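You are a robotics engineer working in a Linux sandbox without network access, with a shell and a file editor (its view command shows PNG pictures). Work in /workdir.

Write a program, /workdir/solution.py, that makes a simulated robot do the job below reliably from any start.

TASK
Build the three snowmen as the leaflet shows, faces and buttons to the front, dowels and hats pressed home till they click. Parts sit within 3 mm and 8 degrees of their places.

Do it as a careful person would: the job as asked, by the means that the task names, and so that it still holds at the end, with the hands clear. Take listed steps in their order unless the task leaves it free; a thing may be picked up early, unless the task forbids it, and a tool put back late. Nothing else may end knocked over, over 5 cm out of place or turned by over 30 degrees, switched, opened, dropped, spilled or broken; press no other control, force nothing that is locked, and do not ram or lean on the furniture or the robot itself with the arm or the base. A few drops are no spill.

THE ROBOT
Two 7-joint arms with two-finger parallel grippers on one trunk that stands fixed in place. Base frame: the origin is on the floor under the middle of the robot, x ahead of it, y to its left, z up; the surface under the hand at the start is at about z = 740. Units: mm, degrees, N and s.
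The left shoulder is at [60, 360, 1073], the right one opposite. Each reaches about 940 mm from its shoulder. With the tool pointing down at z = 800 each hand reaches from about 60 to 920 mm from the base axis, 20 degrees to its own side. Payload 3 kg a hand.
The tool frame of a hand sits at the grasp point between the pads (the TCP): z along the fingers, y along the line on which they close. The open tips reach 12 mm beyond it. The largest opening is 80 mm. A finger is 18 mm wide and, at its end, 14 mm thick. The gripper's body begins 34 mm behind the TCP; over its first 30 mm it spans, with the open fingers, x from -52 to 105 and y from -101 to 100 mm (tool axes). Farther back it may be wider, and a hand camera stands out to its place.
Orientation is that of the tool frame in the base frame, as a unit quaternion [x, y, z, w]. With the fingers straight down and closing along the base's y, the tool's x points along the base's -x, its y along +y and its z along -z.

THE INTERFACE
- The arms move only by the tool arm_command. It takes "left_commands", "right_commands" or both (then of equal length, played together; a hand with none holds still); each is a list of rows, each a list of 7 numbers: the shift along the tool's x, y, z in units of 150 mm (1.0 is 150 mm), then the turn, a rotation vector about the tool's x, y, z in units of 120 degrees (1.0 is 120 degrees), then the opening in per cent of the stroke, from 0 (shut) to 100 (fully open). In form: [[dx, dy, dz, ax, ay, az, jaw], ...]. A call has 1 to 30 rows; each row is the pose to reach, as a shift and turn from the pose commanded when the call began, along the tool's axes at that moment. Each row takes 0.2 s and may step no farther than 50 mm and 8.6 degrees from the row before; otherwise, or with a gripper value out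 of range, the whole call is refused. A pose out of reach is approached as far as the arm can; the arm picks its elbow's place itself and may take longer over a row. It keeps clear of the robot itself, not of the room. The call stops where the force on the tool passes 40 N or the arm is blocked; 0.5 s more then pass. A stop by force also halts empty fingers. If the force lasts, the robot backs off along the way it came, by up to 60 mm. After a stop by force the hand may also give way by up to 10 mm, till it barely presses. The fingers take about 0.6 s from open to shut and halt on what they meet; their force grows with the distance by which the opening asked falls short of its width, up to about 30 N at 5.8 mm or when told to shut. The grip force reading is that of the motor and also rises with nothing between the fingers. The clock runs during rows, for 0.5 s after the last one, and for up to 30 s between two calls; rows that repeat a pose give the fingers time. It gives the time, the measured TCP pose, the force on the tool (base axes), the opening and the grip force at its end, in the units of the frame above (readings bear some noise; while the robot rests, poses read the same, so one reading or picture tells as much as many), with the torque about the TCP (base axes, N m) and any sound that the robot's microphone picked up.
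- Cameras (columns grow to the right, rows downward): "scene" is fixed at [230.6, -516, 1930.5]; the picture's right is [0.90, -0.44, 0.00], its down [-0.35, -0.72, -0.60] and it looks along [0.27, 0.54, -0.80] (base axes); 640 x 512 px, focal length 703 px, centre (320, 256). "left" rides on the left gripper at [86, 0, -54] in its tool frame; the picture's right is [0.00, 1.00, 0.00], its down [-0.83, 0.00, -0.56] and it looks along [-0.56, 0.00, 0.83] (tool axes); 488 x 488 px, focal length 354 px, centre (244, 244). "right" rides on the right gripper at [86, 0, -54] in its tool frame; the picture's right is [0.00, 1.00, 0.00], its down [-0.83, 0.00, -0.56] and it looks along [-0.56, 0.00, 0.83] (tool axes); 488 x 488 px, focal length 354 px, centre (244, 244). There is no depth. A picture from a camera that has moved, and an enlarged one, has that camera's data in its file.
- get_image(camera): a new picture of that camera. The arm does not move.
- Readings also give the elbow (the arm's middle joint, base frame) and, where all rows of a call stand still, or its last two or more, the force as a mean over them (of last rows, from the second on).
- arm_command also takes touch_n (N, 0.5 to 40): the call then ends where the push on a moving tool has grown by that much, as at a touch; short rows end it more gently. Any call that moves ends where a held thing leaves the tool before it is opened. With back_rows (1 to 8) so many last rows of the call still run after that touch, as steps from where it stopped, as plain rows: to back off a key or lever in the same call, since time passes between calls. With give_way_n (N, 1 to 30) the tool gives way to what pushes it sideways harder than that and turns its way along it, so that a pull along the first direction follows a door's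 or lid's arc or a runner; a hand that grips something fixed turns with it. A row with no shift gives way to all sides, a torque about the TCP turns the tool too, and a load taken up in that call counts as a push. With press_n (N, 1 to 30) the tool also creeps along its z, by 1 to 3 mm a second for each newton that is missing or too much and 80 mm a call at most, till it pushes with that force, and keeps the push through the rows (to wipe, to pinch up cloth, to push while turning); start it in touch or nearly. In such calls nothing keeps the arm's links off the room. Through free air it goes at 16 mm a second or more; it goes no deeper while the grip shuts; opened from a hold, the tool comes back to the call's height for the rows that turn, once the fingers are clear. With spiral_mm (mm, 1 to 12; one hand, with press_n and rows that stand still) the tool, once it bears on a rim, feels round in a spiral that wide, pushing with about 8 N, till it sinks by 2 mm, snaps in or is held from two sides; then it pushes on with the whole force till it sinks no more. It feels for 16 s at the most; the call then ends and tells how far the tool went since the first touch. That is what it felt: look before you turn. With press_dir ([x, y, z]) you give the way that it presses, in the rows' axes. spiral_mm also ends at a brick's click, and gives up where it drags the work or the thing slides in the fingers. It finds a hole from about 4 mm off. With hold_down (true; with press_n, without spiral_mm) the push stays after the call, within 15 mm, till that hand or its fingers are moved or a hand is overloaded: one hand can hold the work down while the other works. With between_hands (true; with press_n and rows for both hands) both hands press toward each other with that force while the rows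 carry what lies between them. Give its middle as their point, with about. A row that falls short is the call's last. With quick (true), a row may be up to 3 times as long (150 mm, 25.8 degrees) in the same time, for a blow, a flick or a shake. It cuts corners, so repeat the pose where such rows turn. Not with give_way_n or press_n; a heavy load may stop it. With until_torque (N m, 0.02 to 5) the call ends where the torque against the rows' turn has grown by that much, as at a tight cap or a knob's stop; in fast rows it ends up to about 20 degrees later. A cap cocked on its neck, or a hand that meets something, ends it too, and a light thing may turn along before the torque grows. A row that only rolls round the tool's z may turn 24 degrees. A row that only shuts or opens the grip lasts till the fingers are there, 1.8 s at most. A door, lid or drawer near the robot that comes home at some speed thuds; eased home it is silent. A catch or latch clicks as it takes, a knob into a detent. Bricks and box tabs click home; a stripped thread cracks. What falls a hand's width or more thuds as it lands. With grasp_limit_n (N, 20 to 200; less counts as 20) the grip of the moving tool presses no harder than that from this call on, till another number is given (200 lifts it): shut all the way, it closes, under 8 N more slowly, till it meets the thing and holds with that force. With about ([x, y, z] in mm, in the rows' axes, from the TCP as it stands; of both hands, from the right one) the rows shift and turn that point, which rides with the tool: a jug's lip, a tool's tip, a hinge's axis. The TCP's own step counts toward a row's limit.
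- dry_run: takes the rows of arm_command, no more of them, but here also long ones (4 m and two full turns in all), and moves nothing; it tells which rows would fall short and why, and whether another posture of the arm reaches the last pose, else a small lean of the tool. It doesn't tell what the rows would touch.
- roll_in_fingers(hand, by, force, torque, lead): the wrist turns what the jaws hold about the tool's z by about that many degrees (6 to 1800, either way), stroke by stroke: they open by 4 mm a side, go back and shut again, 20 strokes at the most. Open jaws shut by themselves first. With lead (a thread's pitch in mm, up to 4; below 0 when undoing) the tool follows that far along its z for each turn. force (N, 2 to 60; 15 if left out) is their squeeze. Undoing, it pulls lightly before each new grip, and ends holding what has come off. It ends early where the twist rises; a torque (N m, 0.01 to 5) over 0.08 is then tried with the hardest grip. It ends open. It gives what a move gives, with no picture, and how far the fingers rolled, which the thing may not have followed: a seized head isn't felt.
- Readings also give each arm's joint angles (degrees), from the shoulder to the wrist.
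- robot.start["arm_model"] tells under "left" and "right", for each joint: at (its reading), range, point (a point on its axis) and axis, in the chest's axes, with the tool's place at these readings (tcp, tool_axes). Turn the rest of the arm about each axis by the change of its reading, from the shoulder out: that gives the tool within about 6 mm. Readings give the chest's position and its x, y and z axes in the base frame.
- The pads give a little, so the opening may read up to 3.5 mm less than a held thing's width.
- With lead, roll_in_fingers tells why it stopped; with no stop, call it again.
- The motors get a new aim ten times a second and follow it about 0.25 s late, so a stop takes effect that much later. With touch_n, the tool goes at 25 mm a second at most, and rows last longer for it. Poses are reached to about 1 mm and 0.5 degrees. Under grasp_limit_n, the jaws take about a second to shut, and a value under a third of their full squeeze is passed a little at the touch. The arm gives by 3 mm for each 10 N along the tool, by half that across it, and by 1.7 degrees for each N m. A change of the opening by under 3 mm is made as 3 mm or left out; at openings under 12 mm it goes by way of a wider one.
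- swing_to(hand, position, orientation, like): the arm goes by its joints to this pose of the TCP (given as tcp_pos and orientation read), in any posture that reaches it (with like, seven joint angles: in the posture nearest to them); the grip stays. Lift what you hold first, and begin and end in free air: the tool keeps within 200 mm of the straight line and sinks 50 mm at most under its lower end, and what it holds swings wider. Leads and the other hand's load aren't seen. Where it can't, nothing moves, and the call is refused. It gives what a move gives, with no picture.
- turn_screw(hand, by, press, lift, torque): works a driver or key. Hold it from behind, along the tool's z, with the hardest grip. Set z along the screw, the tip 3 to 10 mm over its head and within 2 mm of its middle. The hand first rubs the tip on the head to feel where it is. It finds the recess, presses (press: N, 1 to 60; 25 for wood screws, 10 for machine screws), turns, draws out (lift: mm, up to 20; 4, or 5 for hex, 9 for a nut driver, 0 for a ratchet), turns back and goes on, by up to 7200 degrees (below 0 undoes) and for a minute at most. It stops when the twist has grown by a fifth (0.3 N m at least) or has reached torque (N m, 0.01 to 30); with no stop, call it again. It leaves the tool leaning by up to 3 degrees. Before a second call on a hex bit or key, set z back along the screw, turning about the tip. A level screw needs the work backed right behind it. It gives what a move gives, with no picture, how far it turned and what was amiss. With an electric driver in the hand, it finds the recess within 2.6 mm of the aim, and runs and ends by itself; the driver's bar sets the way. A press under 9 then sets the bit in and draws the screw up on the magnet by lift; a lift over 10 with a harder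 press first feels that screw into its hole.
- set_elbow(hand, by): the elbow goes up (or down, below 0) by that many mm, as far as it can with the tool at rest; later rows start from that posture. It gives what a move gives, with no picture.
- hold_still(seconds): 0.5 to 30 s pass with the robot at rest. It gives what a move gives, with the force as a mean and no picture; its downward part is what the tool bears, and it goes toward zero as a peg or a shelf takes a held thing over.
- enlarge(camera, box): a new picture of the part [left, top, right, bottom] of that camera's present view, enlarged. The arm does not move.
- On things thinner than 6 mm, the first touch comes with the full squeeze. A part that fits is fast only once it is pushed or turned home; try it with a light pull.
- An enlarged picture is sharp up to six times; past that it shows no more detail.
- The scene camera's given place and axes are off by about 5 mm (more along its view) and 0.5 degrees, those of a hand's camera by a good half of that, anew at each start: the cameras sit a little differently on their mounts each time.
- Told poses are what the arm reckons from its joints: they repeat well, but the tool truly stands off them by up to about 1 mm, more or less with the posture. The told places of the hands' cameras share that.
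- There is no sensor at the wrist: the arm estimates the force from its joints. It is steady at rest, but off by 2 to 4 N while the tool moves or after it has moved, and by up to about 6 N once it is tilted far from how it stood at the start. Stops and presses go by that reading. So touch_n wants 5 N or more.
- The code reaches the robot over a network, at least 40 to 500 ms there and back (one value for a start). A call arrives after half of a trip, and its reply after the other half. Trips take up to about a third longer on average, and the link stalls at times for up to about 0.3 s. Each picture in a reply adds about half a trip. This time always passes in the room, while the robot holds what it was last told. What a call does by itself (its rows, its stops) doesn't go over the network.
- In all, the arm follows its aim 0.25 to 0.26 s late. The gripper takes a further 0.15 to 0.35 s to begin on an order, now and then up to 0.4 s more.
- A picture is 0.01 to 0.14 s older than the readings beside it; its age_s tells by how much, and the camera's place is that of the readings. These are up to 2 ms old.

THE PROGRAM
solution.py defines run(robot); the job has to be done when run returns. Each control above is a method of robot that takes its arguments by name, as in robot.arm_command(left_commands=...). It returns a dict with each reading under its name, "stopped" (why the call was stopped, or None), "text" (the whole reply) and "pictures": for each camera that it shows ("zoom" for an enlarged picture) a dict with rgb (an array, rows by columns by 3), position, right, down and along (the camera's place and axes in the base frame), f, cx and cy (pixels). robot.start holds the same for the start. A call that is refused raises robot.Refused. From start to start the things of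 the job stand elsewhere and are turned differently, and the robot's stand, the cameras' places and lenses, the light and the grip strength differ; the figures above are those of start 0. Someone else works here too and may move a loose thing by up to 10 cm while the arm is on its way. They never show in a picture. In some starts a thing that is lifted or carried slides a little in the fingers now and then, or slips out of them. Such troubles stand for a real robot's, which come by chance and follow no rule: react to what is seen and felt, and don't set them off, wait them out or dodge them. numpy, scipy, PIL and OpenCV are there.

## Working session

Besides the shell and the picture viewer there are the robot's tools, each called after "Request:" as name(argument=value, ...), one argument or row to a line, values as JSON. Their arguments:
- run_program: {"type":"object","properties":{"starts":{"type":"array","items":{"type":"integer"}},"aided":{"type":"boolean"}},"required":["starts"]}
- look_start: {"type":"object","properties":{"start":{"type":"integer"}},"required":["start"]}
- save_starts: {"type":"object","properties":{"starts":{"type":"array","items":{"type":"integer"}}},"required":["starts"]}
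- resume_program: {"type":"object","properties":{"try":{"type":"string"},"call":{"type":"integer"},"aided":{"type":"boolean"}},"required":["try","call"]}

Start 0 reads:
t: 0.0
left_tcp_pos: [497.0, 454.8, 1016.0]
left_orientation: [-0.001, 1.0, 0.0, 0.0]
left_force: [0.0, 0.0, 0.0]
left_moment: [0.0, 0.0, 0.0]
left_grip_width: 80.0
left_finger_force: 0.0
left_joint angles: [-13.1, -13.2, 0.8, 142.0, 0.2, 51.2, -12.3]
left_elbow: [68.0, 361.1, 1399.1]
right_tcp_pos: [478.8, -78.5, 1025.0]
right_orientation: [0.0, 1.0, 0.0, 0.0]
right_force: [0.0, 0.0, 0.0]
right_moment: [0.0, 0.0, 0.0]
right_grip_width: 80.0
right_finger_force: 0.0
right_joint angles: [29.1, -4.3, 4.8, 130.8, 0.4, 53.5, 33.6]
right_elbow: [108.0, -326.2, 1394.1]
chest position: [0.1, -0.1, 1073.1]
chest axes: [[1.0, -0.0002, 0.0], [0.0002, 1.0, 0.0], [0.0, 0.0, 1.0]]
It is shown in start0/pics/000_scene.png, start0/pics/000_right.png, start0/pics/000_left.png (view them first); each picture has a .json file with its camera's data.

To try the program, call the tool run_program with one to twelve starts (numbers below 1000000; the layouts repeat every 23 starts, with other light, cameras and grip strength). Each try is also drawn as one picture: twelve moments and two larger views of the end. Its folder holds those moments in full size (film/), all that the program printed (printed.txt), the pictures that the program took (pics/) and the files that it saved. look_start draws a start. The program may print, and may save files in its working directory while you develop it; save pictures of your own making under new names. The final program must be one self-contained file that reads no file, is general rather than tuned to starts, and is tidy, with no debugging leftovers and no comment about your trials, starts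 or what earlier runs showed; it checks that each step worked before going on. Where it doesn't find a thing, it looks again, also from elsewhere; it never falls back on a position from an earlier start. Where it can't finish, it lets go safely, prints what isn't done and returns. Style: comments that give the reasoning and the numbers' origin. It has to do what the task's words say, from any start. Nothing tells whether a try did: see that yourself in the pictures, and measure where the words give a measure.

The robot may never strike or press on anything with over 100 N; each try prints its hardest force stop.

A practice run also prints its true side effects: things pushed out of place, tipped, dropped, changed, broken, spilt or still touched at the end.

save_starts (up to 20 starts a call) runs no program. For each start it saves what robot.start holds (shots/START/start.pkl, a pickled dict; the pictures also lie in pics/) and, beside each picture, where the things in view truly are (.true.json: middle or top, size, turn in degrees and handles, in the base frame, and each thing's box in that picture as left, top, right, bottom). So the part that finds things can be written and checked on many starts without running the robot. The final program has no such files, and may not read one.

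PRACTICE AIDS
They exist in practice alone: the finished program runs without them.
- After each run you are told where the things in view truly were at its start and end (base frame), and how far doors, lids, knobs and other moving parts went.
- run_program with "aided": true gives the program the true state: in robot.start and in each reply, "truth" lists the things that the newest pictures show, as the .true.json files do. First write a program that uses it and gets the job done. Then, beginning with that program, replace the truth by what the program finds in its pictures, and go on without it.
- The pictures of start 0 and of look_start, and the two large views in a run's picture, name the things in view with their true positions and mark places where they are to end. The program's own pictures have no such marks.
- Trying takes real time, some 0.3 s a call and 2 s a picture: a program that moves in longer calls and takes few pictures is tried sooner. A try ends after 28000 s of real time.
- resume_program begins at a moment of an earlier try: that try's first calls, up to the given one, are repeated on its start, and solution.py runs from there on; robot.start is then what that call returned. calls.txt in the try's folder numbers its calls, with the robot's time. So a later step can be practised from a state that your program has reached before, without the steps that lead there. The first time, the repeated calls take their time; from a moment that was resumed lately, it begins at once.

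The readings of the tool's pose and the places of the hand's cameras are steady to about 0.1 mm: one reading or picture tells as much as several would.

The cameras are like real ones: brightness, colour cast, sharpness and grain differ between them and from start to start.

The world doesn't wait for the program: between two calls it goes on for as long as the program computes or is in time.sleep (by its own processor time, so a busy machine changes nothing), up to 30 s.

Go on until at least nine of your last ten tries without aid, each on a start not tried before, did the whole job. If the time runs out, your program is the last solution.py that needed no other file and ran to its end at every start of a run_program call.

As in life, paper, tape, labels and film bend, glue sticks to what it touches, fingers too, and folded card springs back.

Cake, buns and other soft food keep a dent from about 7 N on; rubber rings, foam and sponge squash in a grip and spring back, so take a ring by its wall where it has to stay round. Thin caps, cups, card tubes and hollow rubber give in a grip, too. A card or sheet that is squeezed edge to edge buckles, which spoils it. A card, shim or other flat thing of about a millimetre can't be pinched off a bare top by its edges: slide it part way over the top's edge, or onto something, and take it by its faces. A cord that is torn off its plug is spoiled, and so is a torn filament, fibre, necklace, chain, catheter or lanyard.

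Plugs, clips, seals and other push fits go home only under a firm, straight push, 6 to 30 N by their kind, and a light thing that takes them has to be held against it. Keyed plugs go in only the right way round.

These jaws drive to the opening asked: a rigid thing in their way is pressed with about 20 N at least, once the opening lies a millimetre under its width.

```bash
cd /workdir; ls -laR . | head -50; cat start0/pics/*.json; nproc; python3 -V; pip list 2>/dev/null | head -50
```

```text
.:
total 16
drwxr-xr-x  4 agent agent 4096 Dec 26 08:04 .
drwxr-xr-x 22 root  root  4096 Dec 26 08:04 ..
drwxr-xr-x  2 agent agent 4096 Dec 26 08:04 pics
drwxr-xr-x  3 agent agent 4096 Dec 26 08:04 start0

./pics:
total 8
drwxr-xr-x 2 agent agent 4096 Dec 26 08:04 .
drwxr-xr-x 4 agent agent 4096 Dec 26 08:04 ..

./start0:
total 12
drwxr-xr-x 3 agent agent 4096 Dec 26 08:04 .
drwxr-xr-x 4 agent agent 4096 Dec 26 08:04 ..
drwxr-xr-x 2 agent agent 4096 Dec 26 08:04 pics

./start0/pics:
total 1084
drwxr-xr-x 2 agent agent   4096 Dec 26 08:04 .
drwxr-xr-x 3 agent agent   4096 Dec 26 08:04 ..
-rw-r--r-- 1 agent agent    193 Jan  1  1970 000_left.json
-rw-r--r-- 1 agent agent 278003 Jan  1  1970 000_left.png
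-rw-r--r-- 1 agent agent    193 Jan  1  1970 000_right.json
-rw-r--r-- 1 agent agent 305319 Jan  1  1970 000_right.png
-rw-r--r-- 1 agent agent    197 Jan  1  1970 000_scene.json
-rw-r--r-- 1 agent agent 503340 Jan  1  1970 000_scene.png
{"position": [411.6, 454.9, 1070.7], "right": [-0.001, 1.0, 0.0019], "down": [0.8272, -0.0002, 0.5618], "along": [0.5618, 0.0021, -0.8272], "f": 353.6, "cx": 244.0, "cy": 244.0, "age_s": 0.094}{"position": [391.9, -79.9, 1079.1], "right": [0.0011, 1.0, 0.0018], "down": [0.8268, -0.0019, 0.5625], "along": [0.5625, 0.0009, -0.8268], "f": 353.6, "cx": 244.0, "cy": 244.0, "age_s": 0.074}{"position": [230.6, -516.0, 1930.5], "right": [0.8976, -0.4408, 0.0], "down": [-0.3518, -0.7165, -0.6024], "along": [0.2655, 0.5407, -0.7982], "f": 703.4, "cx": 320.0, "cy": 256.0, "age_s": 0.094}2
Python 3.13.15
```

View /workdir/start0/pics/000_scene.png

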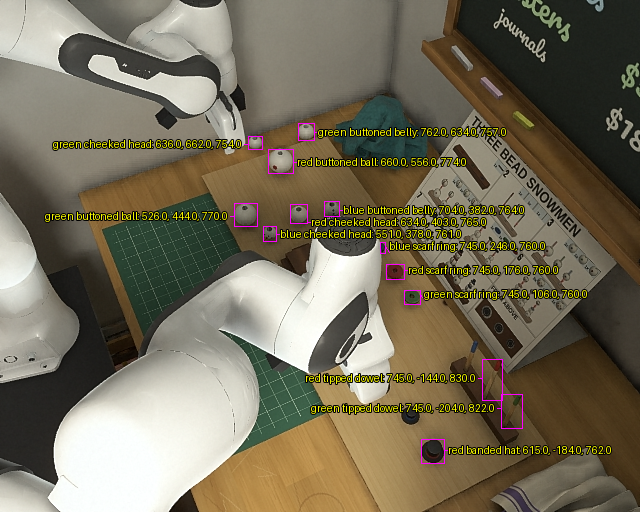

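View /workdir/start0/pics/000_right.png

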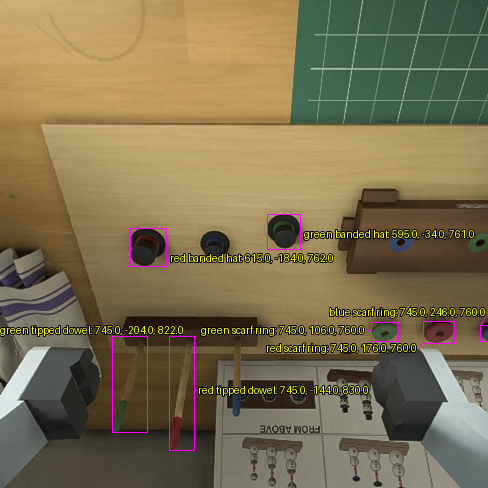

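View /workdir/start0/pics/000_left.png

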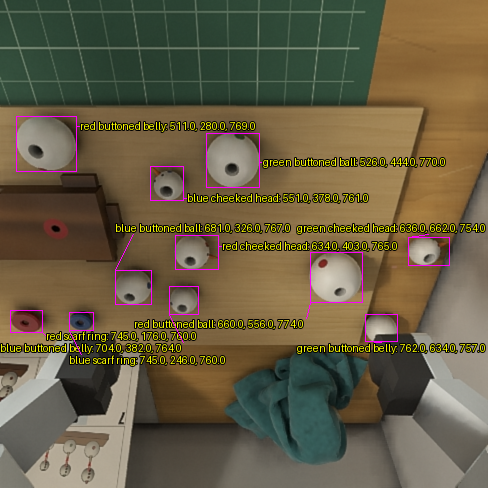

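Request:
save_starts(
  starts=[0,1,2,3,4,5,6,7,8,9,10,11,12,13,14,15,16,17,18,19],
)

```text
shots/0: start.pkl, pics/000_scene.true.json, pics/000_right.true.json, pics/000_left.true.json
shots/1: start.pkl, pics/000_scene.true.json, pics/000_right.true.json, pics/000_left.true.json
shots/2: start.pkl, pics/000_scene.true.json, pics/000_right.true.json, pics/000_left.true.json
shots/3: start.pkl, pics/000_scene.true.json, pics/000_right.true.json, pics/000_left.true.json
shots/4: start.pkl, pics/000_scene.true.json, pics/000_right.true.json, pics/000_left.true.json
shots/5: start.pkl, pics/000_scene.true.json, pics/000_right.true.json, pics/000_left.true.json
shots/6: start.pkl, pics/000_scene.true.json, pics/000_right.true.json, pics/000_left.true.json
shots/7: start.pkl, pics/000_scene.true.json, pics/000_right.true.json, pics/000_left.true.json
shots/8: start.pkl, pics/000_scene.true.json, pics/000_right.true.json, pics/000_left.true.json
shots/9: start.pkl, pics/000_scene.true.json, pics/000_right.true.json, pics/000_left.true.json
shots/10: start.pkl, pics/000_scene.true.json, pics/000_right.true.json, pics/000_left.true.json
shots/11: start.pkl, pics/000_scene.true.json, pics/000_right.true.json, pics/000_left.true.json
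shots/12: start.pkl, pics/000_scene.true.json, pics/000_right.true.json, pics/000_left.true.json
shots/13: start.pkl, pics/000_scene.true.json, pics/000_right.true.json, pics/000_left.true.json
shots/14: start.pkl, pics/000_scene.true.json, pics/000_right.true.json, pics/000_left.true.json
shots/15: start.pkl, pics/000_scene.true.json, pics/000_right.true.json, pics/000_left.true.json
shots/16: start.pkl, pics/000_scene.true.json, pics/000_right.true.json, pics/000_left.true.json
shots/17: start.pkl, pics/000_scene.true.json, pics/000_right.true.json, pics/000_left.true.json
shots/18: start.pkl, pics/000_scene.true.json, pics/000_right.true.json, pics/000_left.true.json
shots/19: start.pkl, pics/000_scene.true.json, pics/000_right.true.json, pics/000_left.true.json
```

```bash
cd /workdir; ls -R shots | head -40; python3 -c "
import numpy,scipy,cv2,PIL;print(numpy.__version__,scipy.__version__,cv2.__version__,PIL.__version__)"; free -g
```

```text
shots:
0
1
10
11
12
13
14
15
16
17
18
19
2
3
4
5
6
7
8
9

shots/0:
pics
start.pkl

shots/0/pics:
000_left.json
000_left.png
000_left.true.json
000_right.json
000_right.png
000_right.true.json
000_scene.json
000_scene.png
000_scene.true.json

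shots/1:
pics
start.pkl
2.3.5 1.16.1 4.12.0 12.3.0
               total        used        free      shared  buff/cache   available
Mem:               3           0           3           0           0           3
Swap:              0           0           0
```

```bash
cd /workdir; cat shots/0/pics/*.true.json; echo; python3 -c "
import pickle
s=pickle.load(open('shots/0/start.pkl','rb'))
for k,v in s.items():
    if k!='pictures': print(k,':',v)
"
```

```text
{"time_s": 0.0, "things": [{"name": "red buttoned ball", "centre": [660.0, 556.0, 774.0], "size": [55.0, 55.0, 49.0], "yaw": -52.0, "tilt": 0, "foot_top_z": [749.0, 798.0], "box": [310, 252, 362, 302]}, {"name": "red buttoned belly", "centre": [511.0, 280.0, 769.0], "size": [45.0, 45.0, 40.0], "yaw": 79.0, "tilt": 0, "foot_top_z": [749.0, 789.0], "box": [16, 116, 76, 171]}, {"name": "red scarf ring", "centre": [745.0, 176.0, 760.0], "size": [37.0, 35.0, 8.0], "yaw": -90.0, "tilt": 0, "foot_top_z": [756.0, 764.0], "box": [10, 310, 42, 332]}, {"name": "red cheeked head", "centre": [634.0, 403.0, 765.0], "size": [36.0, 47.0, 33.0], "yaw": 162.0, "tilt": 0, "foot_top_z": [749.0, 782.0], "box": [175, 235, 218, 269]}, {"name": "green buttoned ball", "centre": [526.0, 444.0, 770.0], "size": [47.0, 47.0, 42.0], "yaw": -106.0, "tilt": 0, "foot_top_z": [749.0, 791.0], "box": [206, 133, 259, 187]}, {"name": "green buttoned belly", "centre": [762.0, 634.0, 757.0], "size": [38.0, 38.0, 34.0], "yaw": 167.0, "tilt": 0, "foot_top_z": [740.0, 774.0], "box": [365, 314, 397, 341]}, {"name": "green scarf ring", "centre": [745.0, 106.0, 760.0], "size": [32.0, 31.0, 8.0], "yaw": -90.0, "tilt": 0, "foot_top_z": [756.0, 764.0]}, {"name": "green cheeked head", "centre": [636.0, 662.0, 754.0], "size": [31.0, 42.0, 28.0], "yaw": -156.0, "tilt":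 0, "foot_top_z": [740.0, 768.0], "box": [408, 237, 449, 265]}, {"name": "blue buttoned ball", "centre": [681.0, 326.0, 767.0], "size": [39.0, 39.0, 35.0], "yaw": -167.0, "tilt": 0, "foot_top_z": [749.0, 784.0], "box": [115, 270, 151, 304]}, {"name": "blue buttoned belly", "centre": [704.0, 382.0, 764.0], "size": [32.0, 32.0, 29.0], "yaw": -13.0, "tilt": 0, "foot_top_z": [749.0, 778.0], "box": [169, 286, 198, 314]}, {"name": "blue scarf ring", "centre": [745.0, 246.0, 760.0], "size": [29.0, 27.0, 8.0], "yaw": -90.0, "tilt": 0, "foot_top_z": [756.0, 764.0], "box": [69, 312, 93, 330]}, {"name": "blue cheeked head", "centre": [551.0, 378.0, 761.0], "size": [27.0, 38.0, 25.0], "yaw": -53.0, "tilt": 0, "foot_top_z": [749.0, 774.0], "box": [150, 166, 183, 200]}, {"name": "red tipped dowel", "centre": [745.0, -144.0, 830.0], "size": [8.0, 8.0, 155.0], "yaw": -90.0, "tilt": 0, "foot_top_z": [753.0, 908.0]}, {"name": "red banded hat", "centre": [615.0, -184.0, 762.0], "size": [39.0, 37.0, 26.0], "yaw": -90.0, "tilt": 0, "foot_top_z": [749.0, 775.0]}, {"name": "green tipped dowel", "centre": [745.0, -204.0, 822.0], "size": [8.0, 8.0, 137.0], "yaw": -90.0, "tilt": 0, "foot_top_z": [753.0, 890.0]}, {"name": "green banded hat", "centre": [595.0, -34.0, 761.0], "size": [36.0, 34.0, 23.0], "yaw": -90.0, "tilt": 0, "foot_top_z": [749.0, 772.0]}]}{"time_s": 0.0, "things": [{"name": "red buttoned ball", "centre": [660.0, 556.0, 774.0], "size": [55.0, 55.0, 49.0], "yaw": -52.0, "tilt": 0, "foot_top_z": [749.0, 798.0]}, {"name": "red buttoned belly", "centre": [511.0, 280.0, 769.0], "size": [45.0, 45.0, 40.0], "yaw": 79.0, "tilt": 0, "foot_top_z": [749.0, 789.0]}, {"name": "red scarf ring", "centre": [745.0, 176.0, 760.0], "size": [37.0, 35.0, 8.0], "yaw": -90.0, "tilt": 0, "foot_top_z": [756.0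, 764.0], "box": [423, 321, 454, 343]}, {"name": "red cheeked head", "centre": [634.0, 403.0, 765.0], "size": [36.0, 47.0, 33.0], "yaw": 162.0, "tilt": 0, "foot_top_z": [749.0, 782.0]}, {"name": "green buttoned ball", "centre": [526.0, 444.0, 770.0], "size": [47.0, 47.0, 42.0], "yaw": -106.0, "tilt": 0, "foot_top_z": [749.0, 791.0]}, {"name": "green buttoned belly", "centre": [762.0, 634.0, 757.0], "size": [38.0, 38.0, 34.0], "yaw": 167.0, "tilt": 0, "foot_top_z": [740.0, 774.0]}, {"name": "green scarf ring", "centre": [745.0, 106.0, 760.0], "size": [32.0, 31.0, 8.0], "yaw": -90.0, "tilt": 0, "foot_top_z": [756.0, 764.0], "box": [371, 322, 398, 341]}, {"name": "green cheeked head", "centre": [636.0, 662.0, 754.0], "size": [31.0, 42.0, 28.0], "yaw": -156.0, "tilt": 0, "foot_top_z": [740.0, 768.0]}, {"name": "blue buttoned ball", "centre": [681.0, 326.0, 767.0], "size": [39.0, 39.0, 35.0], "yaw": -167.0, "tilt": 0, "foot_top_z": [749.0, 784.0]}, {"name": "blue buttoned belly", "centre": [704.0, 382.0, 764.0], "size": [32.0, 32.0, 29.0], "yaw": -13.0, "tilt": 0, "foot_top_z": [749.0, 778.0]}, {"name": "blue scarf ring", "centre": [745.0, 246.0, 760.0], "size": [29.0, 27.0, 8.0], "yaw": -90.0, "tilt": 0, "foot_top_z": [756.0, 764.0], "box": [480, 325, 488, 341]}, {"name": "blue cheeked head", "centre": [551.0, 378.0, 761.0], "size": [27.0, 38.0, 25.0], "yaw": -53.0, "tilt": 0, "foot_top_z": [749.0, 774.0]}, {"name": "red tipped dowel", "centre": [745.0, -144.0, 830.0], "size": [8.0, 8.0, 155.0], "yaw": -90.0, "tilt": 0, "foot_top_z": [753.0, 908.0], "box": [169, 336, 194, 450]}, {"name": "red banded hat", "centre": [615.0, -184.0, 762.0], "size": [39.0, 37.0, 26.0], "yaw": -90.0, "tilt": 0, "foot_top_z": [749.0, 775.0], "box": [130, 228, 166, 266]}, {"name": "green tipped dowel",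 "centre": [745.0, -204.0, 822.0], "size": [8.0, 8.0, 137.0], "yaw": -90.0, "tilt": 0, "foot_top_z": [753.0, 890.0], "box": [112, 336, 147, 432]}, {"name": "green banded hat", "centre": [595.0, -34.0, 761.0], "size": [36.0, 34.0, 23.0], "yaw": -90.0, "tilt": 0, "foot_top_z": [749.0, 772.0], "box": [267, 214, 300, 249]}]}{"time_s": 0.0, "things": [{"name": "red buttoned ball", "centre": [660.0, 556.0, 774.0], "size": [55.0, 55.0, 49.0], "yaw": -52.0, "tilt": 0, "foot_top_z": [749.0, 798.0], "box": [268, 149, 293, 173]}, {"name": "red buttoned belly", "centre": [511.0, 280.0, 769.0], "size": [45.0, 45.0, 40.0], "yaw": 79.0, "tilt": 0, "foot_top_z": [749.0, 789.0]}, {"name": "red scarf ring", "centre": [745.0, 176.0, 760.0], "size": [37.0, 35.0, 8.0], "yaw": -90.0, "tilt": 0, "foot_top_z": [756.0, 764.0], "box": [386, 264, 404, 279]}, {"name": "red cheeked head", "centre": [634.0, 403.0, 765.0], "size": [36.0, 47.0, 33.0], "yaw": 162.0, "tilt": 0, "foot_top_z": [749.0, 782.0], "box": [290, 204, 307, 223]}, {"name": "green buttoned ball", "centre": [526.0, 444.0, 770.0], "size": [47.0, 47.0, 42.0], "yaw": -106.0, "tilt": 0, "foot_top_z": [749.0, 791.0], "box": [234, 203, 257, 226]}, {"name": "green buttoned belly", "centre": [762.0, 634.0, 757.0], "size": [38.0, 38.0, 34.0], "yaw": 167.0, "tilt": 0, "foot_top_z": [740.0, 774.0], "box": [298, 123, 314, 140]}, {"name": "green scarf ring", "centre": [745.0, 106.0, 760.0], "size": [32.0, 31.0, 8.0], "yaw": -90.0, "tilt": 0, "foot_top_z": [756.0, 764.0], "box": [404, 290, 420, 304]}, {"name": "green cheeked head", "centre": [636.0, 662.0, 754.0], "size": [31.0, 42.0, 28.0], "yaw": -156.0, "tilt": 0, "foot_top_z": [740.0, 768.0], "box": [248, 136, 262, 149]}, {"name": "blue buttoned ball", "centre": [681.0, 326.0, 767.0], "size":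 [39.0, 39.0, 35.0], "yaw": -167.0, "tilt": 0, "foot_top_z": [749.0, 784.0]}, {"name": "blue buttoned belly", "centre": [704.0, 382.0, 764.0], "size": [32.0, 32.0, 29.0], "yaw": -13.0, "tilt": 0, "foot_top_z": [749.0, 778.0], "box": [324, 201, 339, 216]}, {"name": "blue scarf ring", "centre": [745.0, 246.0, 760.0], "size": [29.0, 27.0, 8.0], "yaw": -90.0, "tilt": 0, "foot_top_z": [756.0, 764.0], "box": [380, 242, 385, 253]}, {"name": "blue cheeked head", "centre": [551.0, 378.0, 761.0], "size": [27.0, 38.0, 25.0], "yaw": -53.0, "tilt": 0, "foot_top_z": [749.0, 774.0], "box": [263, 226, 276, 241]}, {"name": "red tipped dowel", "centre": [745.0, -144.0, 830.0], "size": [8.0, 8.0, 155.0], "yaw": -90.0, "tilt": 0, "foot_top_z": [753.0, 908.0], "box": [482, 359, 502, 400]}, {"name": "red banded hat", "centre": [615.0, -184.0, 762.0], "size": [39.0, 37.0, 26.0], "yaw": -90.0, "tilt": 0, "foot_top_z": [749.0, 775.0], "box": [421, 439, 444, 463]}, {"name": "green tipped dowel", "centre": [745.0, -204.0, 822.0], "size": [8.0, 8.0, 137.0], "yaw": -90.0, "tilt": 0, "foot_top_z": [753.0, 890.0], "box": [501, 394, 522, 428]}, {"name": "green banded hat", "centre": [595.0, -34.0, 761.0], "size": [36.0, 34.0, 23.0], "yaw": -90.0, "tilt": 0, "foot_top_z": [749.0, 772.0]}]}
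stopped : None
text : t: 0.0
left_tcp_pos: [497.0, 454.8, 1016.0]
left_orientation: [-0.001, 1.0, 0.0, 0.0]
left_force: [0.0, 0.0, 0.0]
left_moment: [0.0, 0.0, 0.0]
left_grip_width: 80.0
left_finger_force: 0.0
left_joint angles: [-13.1, -13.2, 0.8, 142.0, 0.2, 51.2, -12.3]
left_elbow: [68.0, 361.1, 1399.1]
right_tcp_pos: [478.8, -78.5, 1025.0]
right_orientation: [0.0, 1.0, 0.0, 0.0]
right_force: [0.0, 0.0, 0.0]
right_moment: [0.0, 0.0, 0.0]
right_grip_width: 80.0
right_finger_force: 0.0
right_joint angles: [29.1, -4.3, 4.8, 130.8, 0.4, 53.5, 33.6]
right_elbow: [108.0, -326.2, 1394.1]
chest position: [0.1, -0.1, 1073.1]
chest axes: [[1.0, -0.0002, 0.0], [0.0002, 1.0, 0.0], [0.0, 0.0, 1.0]]
t : 0.0
left_tcp_pos : [497.0, 454.8, 1016.0]
left_orientation : [-0.001, 1.0, 0.0, 0.0]
left_force : [0.0, 0.0, 0.0]
left_moment : [0.0, 0.0, 0.0]
left_grip_width : 80.0
left_finger_force : 0.0
left_joint angles : [-13.1, -13.2, 0.8, 142.0, 0.2, 51.2, -12.3]
left_elbow : [68.0, 361.1, 1399.1]
right_tcp_pos : [478.8, -78.5, 1025.0]
right_orientation : [0.0, 1.0, 0.0, 0.0]
right_force : [0.0, 0.0, 0.0]
right_moment : [0.0, 0.0, 0.0]
right_grip_width : 80.0
right_finger_force : 0.0
right_joint angles : [29.1, -4.3, 4.8, 130.8, 0.4, 53.5, 33.6]
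right_elbow : [108.0, -326.2, 1394.1]
chest position : [0.1, -0.1, 1073.1]
chest axes : [[1.0, -0.0002, 0.0], [0.0002, 1.0, 0.0], [0.0, 0.0, 1.0]]
arm_model : {'left': {'at': [-13.09, -13.21, 0.82, 142.0, 0.23, 51.23, -12.33], 'range': [[-164.0, 164.0], [-99.0, 99.0], [-164.0, 164.0], [6.0, 174.0], [-164.0, 164.0], [-33.0, 179.0], [-209.0, 119.0]], 'point': [[60.0, 360.0, 0.0], [60.0, 360.0, 0.0], [-10.3, 343.6, 307.6], [68.1, 360.7, 326.5], [411.0, 435.9, 150.2], [411.0, 435.9, 150.2], [496.9, 454.9, 43.2]], 'axis': [[0.0, 0.0, -1.0], [-0.2264, 0.974, 0.0], [0.2226, 0.0517, -0.9735], [-0.2128, 0.9771, 0.0033], [-0.7611, -0.1679, 0.6265], [-0.2153, 0.9766, 0.0002], [0.0004, -0.0001, 1.0]], 'slides': [False, False, False, False, False, False, False], 'tcp': [496.8, 454.9, -56.8], 'tool_axes': [[-1.0, -0.0017, 0.0004], [-0.0017, 1.0, 0.0001], [-0.0004, 0.0001, -1.0]]}, 'right': {'at': [29.09, -4.27, 4.76, 130.76, 0.44, 53.48, 33.58], 'range': [[-164.0, 164.0], [-99.0, 99.0], [-164.0, 164.0], [6.0, 174.0], [-164.0, 164.0], [-33.0, 179.0], [-209.0, 119.0]], 'point': [[60.0, -360.0, 0.0], [60.0, -360.0, 0.0], [39.4, -371.4, 315.1], [107.8, -325.6, 321.2], [405.5, -127.3, 159.1], [405.5, -127.3, 159.1], [478.8, -78.6, 52.2]], 'axis': [[0.0, 0.0, 1.0], [-0.4862, 0.8739, 0.0], [-0.0651, -0.0362, 0.9972], [-0.5567, 0.8307, -0.0062], [0.6698, 0.4445, -0.5949], [-0.5529, 0.8332, 0.0001], [0.0002, 0.0002, -1.0]], 'slides': [False, False, False, False, False, False, False], 'tcp': [478.9, -78.6, -47.8], 'tool_axes': [[-1.0, 0.0003, -0.0002], [0.0003, 1.0, 0.0002], [0.0002, 0.0002, -1.0]]}}
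```

Request:
save_starts(
  starts=[20,21,22],
)

```text
shots/20: start.pkl, pics/000_scene.true.json, pics/000_right.true.json, pics/000_left.true.json
shots/21: start.pkl, pics/000_scene.true.json, pics/000_right.true.json, pics/000_left.true.json
shots/22: start.pkl, pics/000_scene.true.json, pics/000_right.true.json, pics/000_left.true.json
```

```bash
cd /workdir; mkdir -p tmp; cat > tmp/mont.py <<'E'
import pickle,numpy as np
from PIL import Image
for k in range(0,23,4):
    rows=[]
    for s in range(k,min(k+4,23)):
        d=pickle.load(open(f'shots/{s}/start.pkl','rb'))['pictures']
        a=np.zeros((512,640+488*2,3),np.uint8)
        a[:,:640]=d['scene']['rgb'];a[:488,640:1128]=d['right']['rgb'];a[:488,1128:]=d['left']['rgb']
        rows.append(a)
    Image.fromarray(np.vstack(rows)).save(f'tmp/m{k}.png')
E
python3 tmp/mont.py
python3 - <<'E'
import json
for s in range(23):
    T={}
    for c in ['scene','left','right']:
        for t in json.load(open(f'/workdir/shots/{s}/pics/000_{c}.true.json'))['things']: T[t['name']]=t
    print(s,len(T))
    for n,t in sorted(T.items()): print('   ',n,t['centre'],t['size'],t['yaw'],t['tilt'],t['foot_top_z']) if s<5 else None
E
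```

```text
0 16
    blue buttoned ball [681.0, 326.0, 767.0] [39.0, 39.0, 35.0] -167.0 0 [749.0, 784.0]
    blue buttoned belly [704.0, 382.0, 764.0] [32.0, 32.0, 29.0] -13.0 0 [749.0, 778.0]
    blue cheeked head [551.0, 378.0, 761.0] [27.0, 38.0, 25.0] -53.0 0 [749.0, 774.0]
    blue scarf ring [745.0, 246.0, 760.0] [29.0, 27.0, 8.0] -90.0 0 [756.0, 764.0]
    green banded hat [595.0, -34.0, 761.0] [36.0, 34.0, 23.0] -90.0 0 [749.0, 772.0]
    green buttoned ball [526.0, 444.0, 770.0] [47.0, 47.0, 42.0] -106.0 0 [749.0, 791.0]
    green buttoned belly [762.0, 634.0, 757.0] [38.0, 38.0, 34.0] 167.0 0 [740.0, 774.0]
    green cheeked head [636.0, 662.0, 754.0] [31.0, 42.0, 28.0] -156.0 0 [740.0, 768.0]
    green scarf ring [745.0, 106.0, 760.0] [32.0, 31.0, 8.0] -90.0 0 [756.0, 764.0]
    green tipped dowel [745.0, -204.0, 822.0] [8.0, 8.0, 137.0] -90.0 0 [753.0, 890.0]
    red banded hat [615.0, -184.0, 762.0] [39.0, 37.0, 26.0] -90.0 0 [749.0, 775.0]
    red buttoned ball [660.0, 556.0, 774.0] [55.0, 55.0, 49.0] -52.0 0 [749.0, 798.0]
    red buttoned belly [511.0, 280.0, 769.0] [45.0, 45.0, 40.0] 79.0 0 [749.0, 789.0]
    red cheeked head [634.0, 403.0, 765.0] [36.0, 47.0, 33.0] 162.0 0 [749.0, 782.0]
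    red scarf ring [745.0, 176.0, 760.0] [37.0, 35.0, 8.0] -90.0 0 [756.0, 764.0]
    red tipped dowel [745.0, -144.0, 830.0] [8.0, 8.0, 155.0] -90.0 0 [753.0, 908.0]
1 16
    blue buttoned ball [756.0, 324.0, 767.0] [39.0, 39.0, 35.0] 3.0 0 [749.0, 784.0]
    blue buttoned belly [818.0, 452.0, 764.0] [32.0, 32.0, 29.0] 109.0 0 [749.0, 778.0]
    blue cheeked head [539.0, 562.0, 761.0] [27.0, 38.0, 25.0] -99.0 0 [749.0, 774.0]
    blue scarf ring [795.0, 246.0, 760.0] [29.0, 27.0, 8.0] -90.0 0 [756.0, 764.0]
    green banded hat [645.0, -34.0, 761.0] [36.0, 34.0, 23.0] -90.0 0 [749.0, 772.0]
    green buttoned ball [462.0, 476.0, 761.0] [47.0, 47.0, 42.0] 109.0 180 [740.0, 782.0]
    green buttoned belly [775.0, 560.0, 766.0] [38.0, 38.0, 34.0] -59.0 0 [749.0, 783.0]
    green cheeked head [881.0, 394.0, 753.0] [31.0, 42.0, 28.0] 95.0 67 [724.0, 781.0]
    green scarf ring [795.0, 106.0, 760.0] [32.0, 31.0, 8.0] -90.0 0 [756.0, 764.0]
    green tipped dowel [795.0, -204.0, 822.0] [8.0, 8.0, 137.0] -90.0 0 [753.0, 890.0]
    red banded hat [665.0, -184.0, 762.0] [39.0, 37.0, 26.0] -90.0 0 [749.0, 775.0]
    red buttoned ball [687.0, 602.0, 774.0] [55.0, 55.0, 49.0] -178.0 0 [749.0, 798.0]
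    red buttoned belly [562.0, 341.0, 769.0] [45.0, 45.0, 40.0] -139.0 0 [749.0, 789.0]
    red cheeked head [705.0, 404.0, 765.0] [36.0, 47.0, 33.0] 87.0 0 [749.0, 782.0]
    red scarf ring [795.0, 176.0, 760.0] [37.0, 35.0, 8.0] -90.0 0 [756.0, 764.0]
    red tipped dowel [795.0, -144.0, 830.0] [8.0, 8.0, 155.0] -90.0 0 [753.0, 908.0]
2 16
    blue buttoned ball [686.0, 644.0, 758.0] [39.0, 39.0, 35.0] -17.0 0 [740.0, 775.0]
    blue buttoned belly [639.0, 459.0, 764.0] [32.0, 32.0, 29.0] -26.0 0 [749.0, 778.0]
    blue cheeked head [606.0, 381.0, 761.0] [27.0, 38.0, 25.0] -53.0 0 [749.0, 774.0]
    blue scarf ring [745.0, 246.0, 760.0] [29.0, 27.0, 8.0] -90.0 0 [756.0, 764.0]
    green banded hat [595.0, -34.0, 761.0] [36.0, 34.0, 23.0] -90.0 0 [749.0, 772.0]
    green buttoned ball [491.0, 550.0, 770.0] [47.0, 47.0, 42.0] -79.0 0 [749.0, 791.0]
    green buttoned belly [775.0, 536.0, 766.0] [38.0, 38.0, 34.0] 34.0 0 [749.0, 783.0]
    green cheeked head [770.0, 592.0, 763.0] [31.0, 42.0, 28.0] -90.0 0 [749.0, 777.0]
    green scarf ring [745.0, 106.0, 760.0] [32.0, 31.0, 8.0] -90.0 0 [756.0, 764.0]
    green tipped dowel [745.0, -204.0, 822.0] [8.0, 8.0, 137.0] -90.0 0 [753.0, 890.0]
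    red banded hat [597.0, -168.0, 762.0] [39.0, 37.0, 26.0] 179.0 0 [749.0, 775.0]
    red buttoned ball [752.0, 328.0, 774.0] [55.0, 55.0, 49.0] 127.0 0 [749.0, 798.0]
    red buttoned belly [537.0, 358.0, 769.0] [45.0, 45.0, 40.0] -150.0 0 [749.0, 789.0]
    red cheeked head [775.0, 429.0, 765.0] [36.0, 47.0, 33.0] -44.0 0 [749.0, 782.0]
    red scarf ring [745.0, 176.0, 760.0] [37.0, 35.0, 8.0] -90.0 0 [756.0, 764.0]
    red tipped dowel [745.0, -144.0, 830.0] [8.0, 8.0, 155.0] -90.0 0 [753.0, 908.0]
3 16
    blue buttoned ball [769.0, 285.0, 767.0] [39.0, 39.0, 35.0] -172.0 0 [749.0, 784.0]
    blue buttoned belly [769.0, 390.0, 764.0] [32.0, 32.0, 29.0] -168.0 0 [749.0, 778.0]
    blue cheeked head [532.0, 343.0, 761.0] [27.0, 38.0, 25.0] -109.0 0 [749.0, 774.0]
    blue scarf ring [745.0, 196.0, 760.0] [29.0, 27.0, 8.0] -90.0 0 [756.0, 764.0]
    green banded hat [575.0, -105.0, 761.0] [36.0, 34.0, 23.0] 140.0 0 [749.0, 772.0]
    green buttoned ball [497.0, 152.0, 770.0] [47.0, 47.0, 42.0] 23.0 0 [749.0, 791.0]
    green buttoned belly [627.0, 406.0, 766.0] [38.0, 38.0, 34.0] -168.0 0 [749.0, 783.0]
    green cheeked head [686.0, 302.0, 763.0] [31.0, 42.0, 28.0] -50.0 0 [749.0, 777.0]
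    green scarf ring [745.0, 56.0, 760.0] [32.0, 31.0, 8.0] -90.0 0 [756.0, 764.0]
    green tipped dowel [745.0, -254.0, 822.0] [8.0, 8.0, 137.0] -90.0 0 [753.0, 890.0]
    red banded hat [615.0, -234.0, 762.0] [39.0, 37.0, 26.0] -90.0 0 [749.0, 775.0]
    red buttoned ball [770.0, 456.0, 774.0] [55.0, 55.0, 49.0] -77.0 0 [749.0, 798.0]
    red buttoned belly [422.0, 260.0, 760.0] [45.0, 45.0, 40.0] -85.0 0 [740.0, 780.0]
    red cheeked head [711.0, 594.0, 756.0] [36.0, 47.0, 33.0] 159.0 0 [740.0, 773.0]
    red scarf ring [745.0, 126.0, 760.0] [37.0, 35.0, 8.0] -90.0 0 [756.0, 764.0]
    red tipped dowel [745.0, -194.0, 830.0] [8.0, 8.0, 155.0] -90.0 0 [753.0, 908.0]
4 16
    blue buttoned ball [884.0, 348.0, 758.0] [39.0, 39.0, 35.0] -75.0 0 [740.0, 775.0]
    blue buttoned belly [710.0, 421.0, 764.0] [32.0, 32.0, 29.0] -52.0 0 [749.0, 778.0]
    blue cheeked head [581.0, 367.0, 761.0] [27.0, 38.0, 25.0] -168.0 0 [749.0, 774.0]
    blue scarf ring [795.0, 196.0, 760.0] [29.0, 27.0, 8.0] -90.0 0 [756.0, 764.0]
    green banded hat [645.0, -84.0, 761.0] [36.0, 34.0, 23.0] -90.0 0 [749.0, 772.0]
    green buttoned ball [539.0, 503.0, 770.0] [47.0, 47.0, 42.0] 137.0 0 [749.0, 791.0]
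    green buttoned belly [826.0, 513.0, 766.0] [38.0, 38.0, 34.0] 160.0 0 [749.0, 783.0]
    green cheeked head [693.0, 350.0, 763.0] [31.0, 42.0, 28.0] 62.0 0 [749.0, 777.0]
    green scarf ring [795.0, 56.0, 760.0] [32.0, 31.0, 8.0] -90.0 0 [756.0, 764.0]
    green tipped dowel [795.0, -254.0, 822.0] [8.0, 8.0, 137.0] -90.0 0 [753.0, 890.0]
    red banded hat [665.0, -234.0, 762.0] [39.0, 37.0, 26.0] -90.0 0 [749.0, 775.0]
    red buttoned ball [744.0, 545.0, 774.0] [55.0, 55.0, 49.0] 101.0 0 [749.0, 798.0]
    red buttoned belly [615.0, 438.0, 769.0] [45.0, 45.0, 40.0] -17.0 0 [749.0, 789.0]
    red cheeked head [782.0, 344.0, 765.0] [36.0, 47.0, 33.0] 105.0 0 [749.0, 782.0]
    red scarf ring [795.0, 126.0, 760.0] [37.0, 35.0, 8.0] -90.0 0 [756.0, 764.0]
    red tipped dowel [795.0, -194.0, 830.0] [8.0, 8.0, 155.0] -90.0 0 [753.0, 908.0]
5 16
6 16
7 16
8 16
9 16
10 16
11 16
12 16
13 16
14 16
15 16
16 16
17 16
18 16
19 16
20 16
21 16
22 16
```

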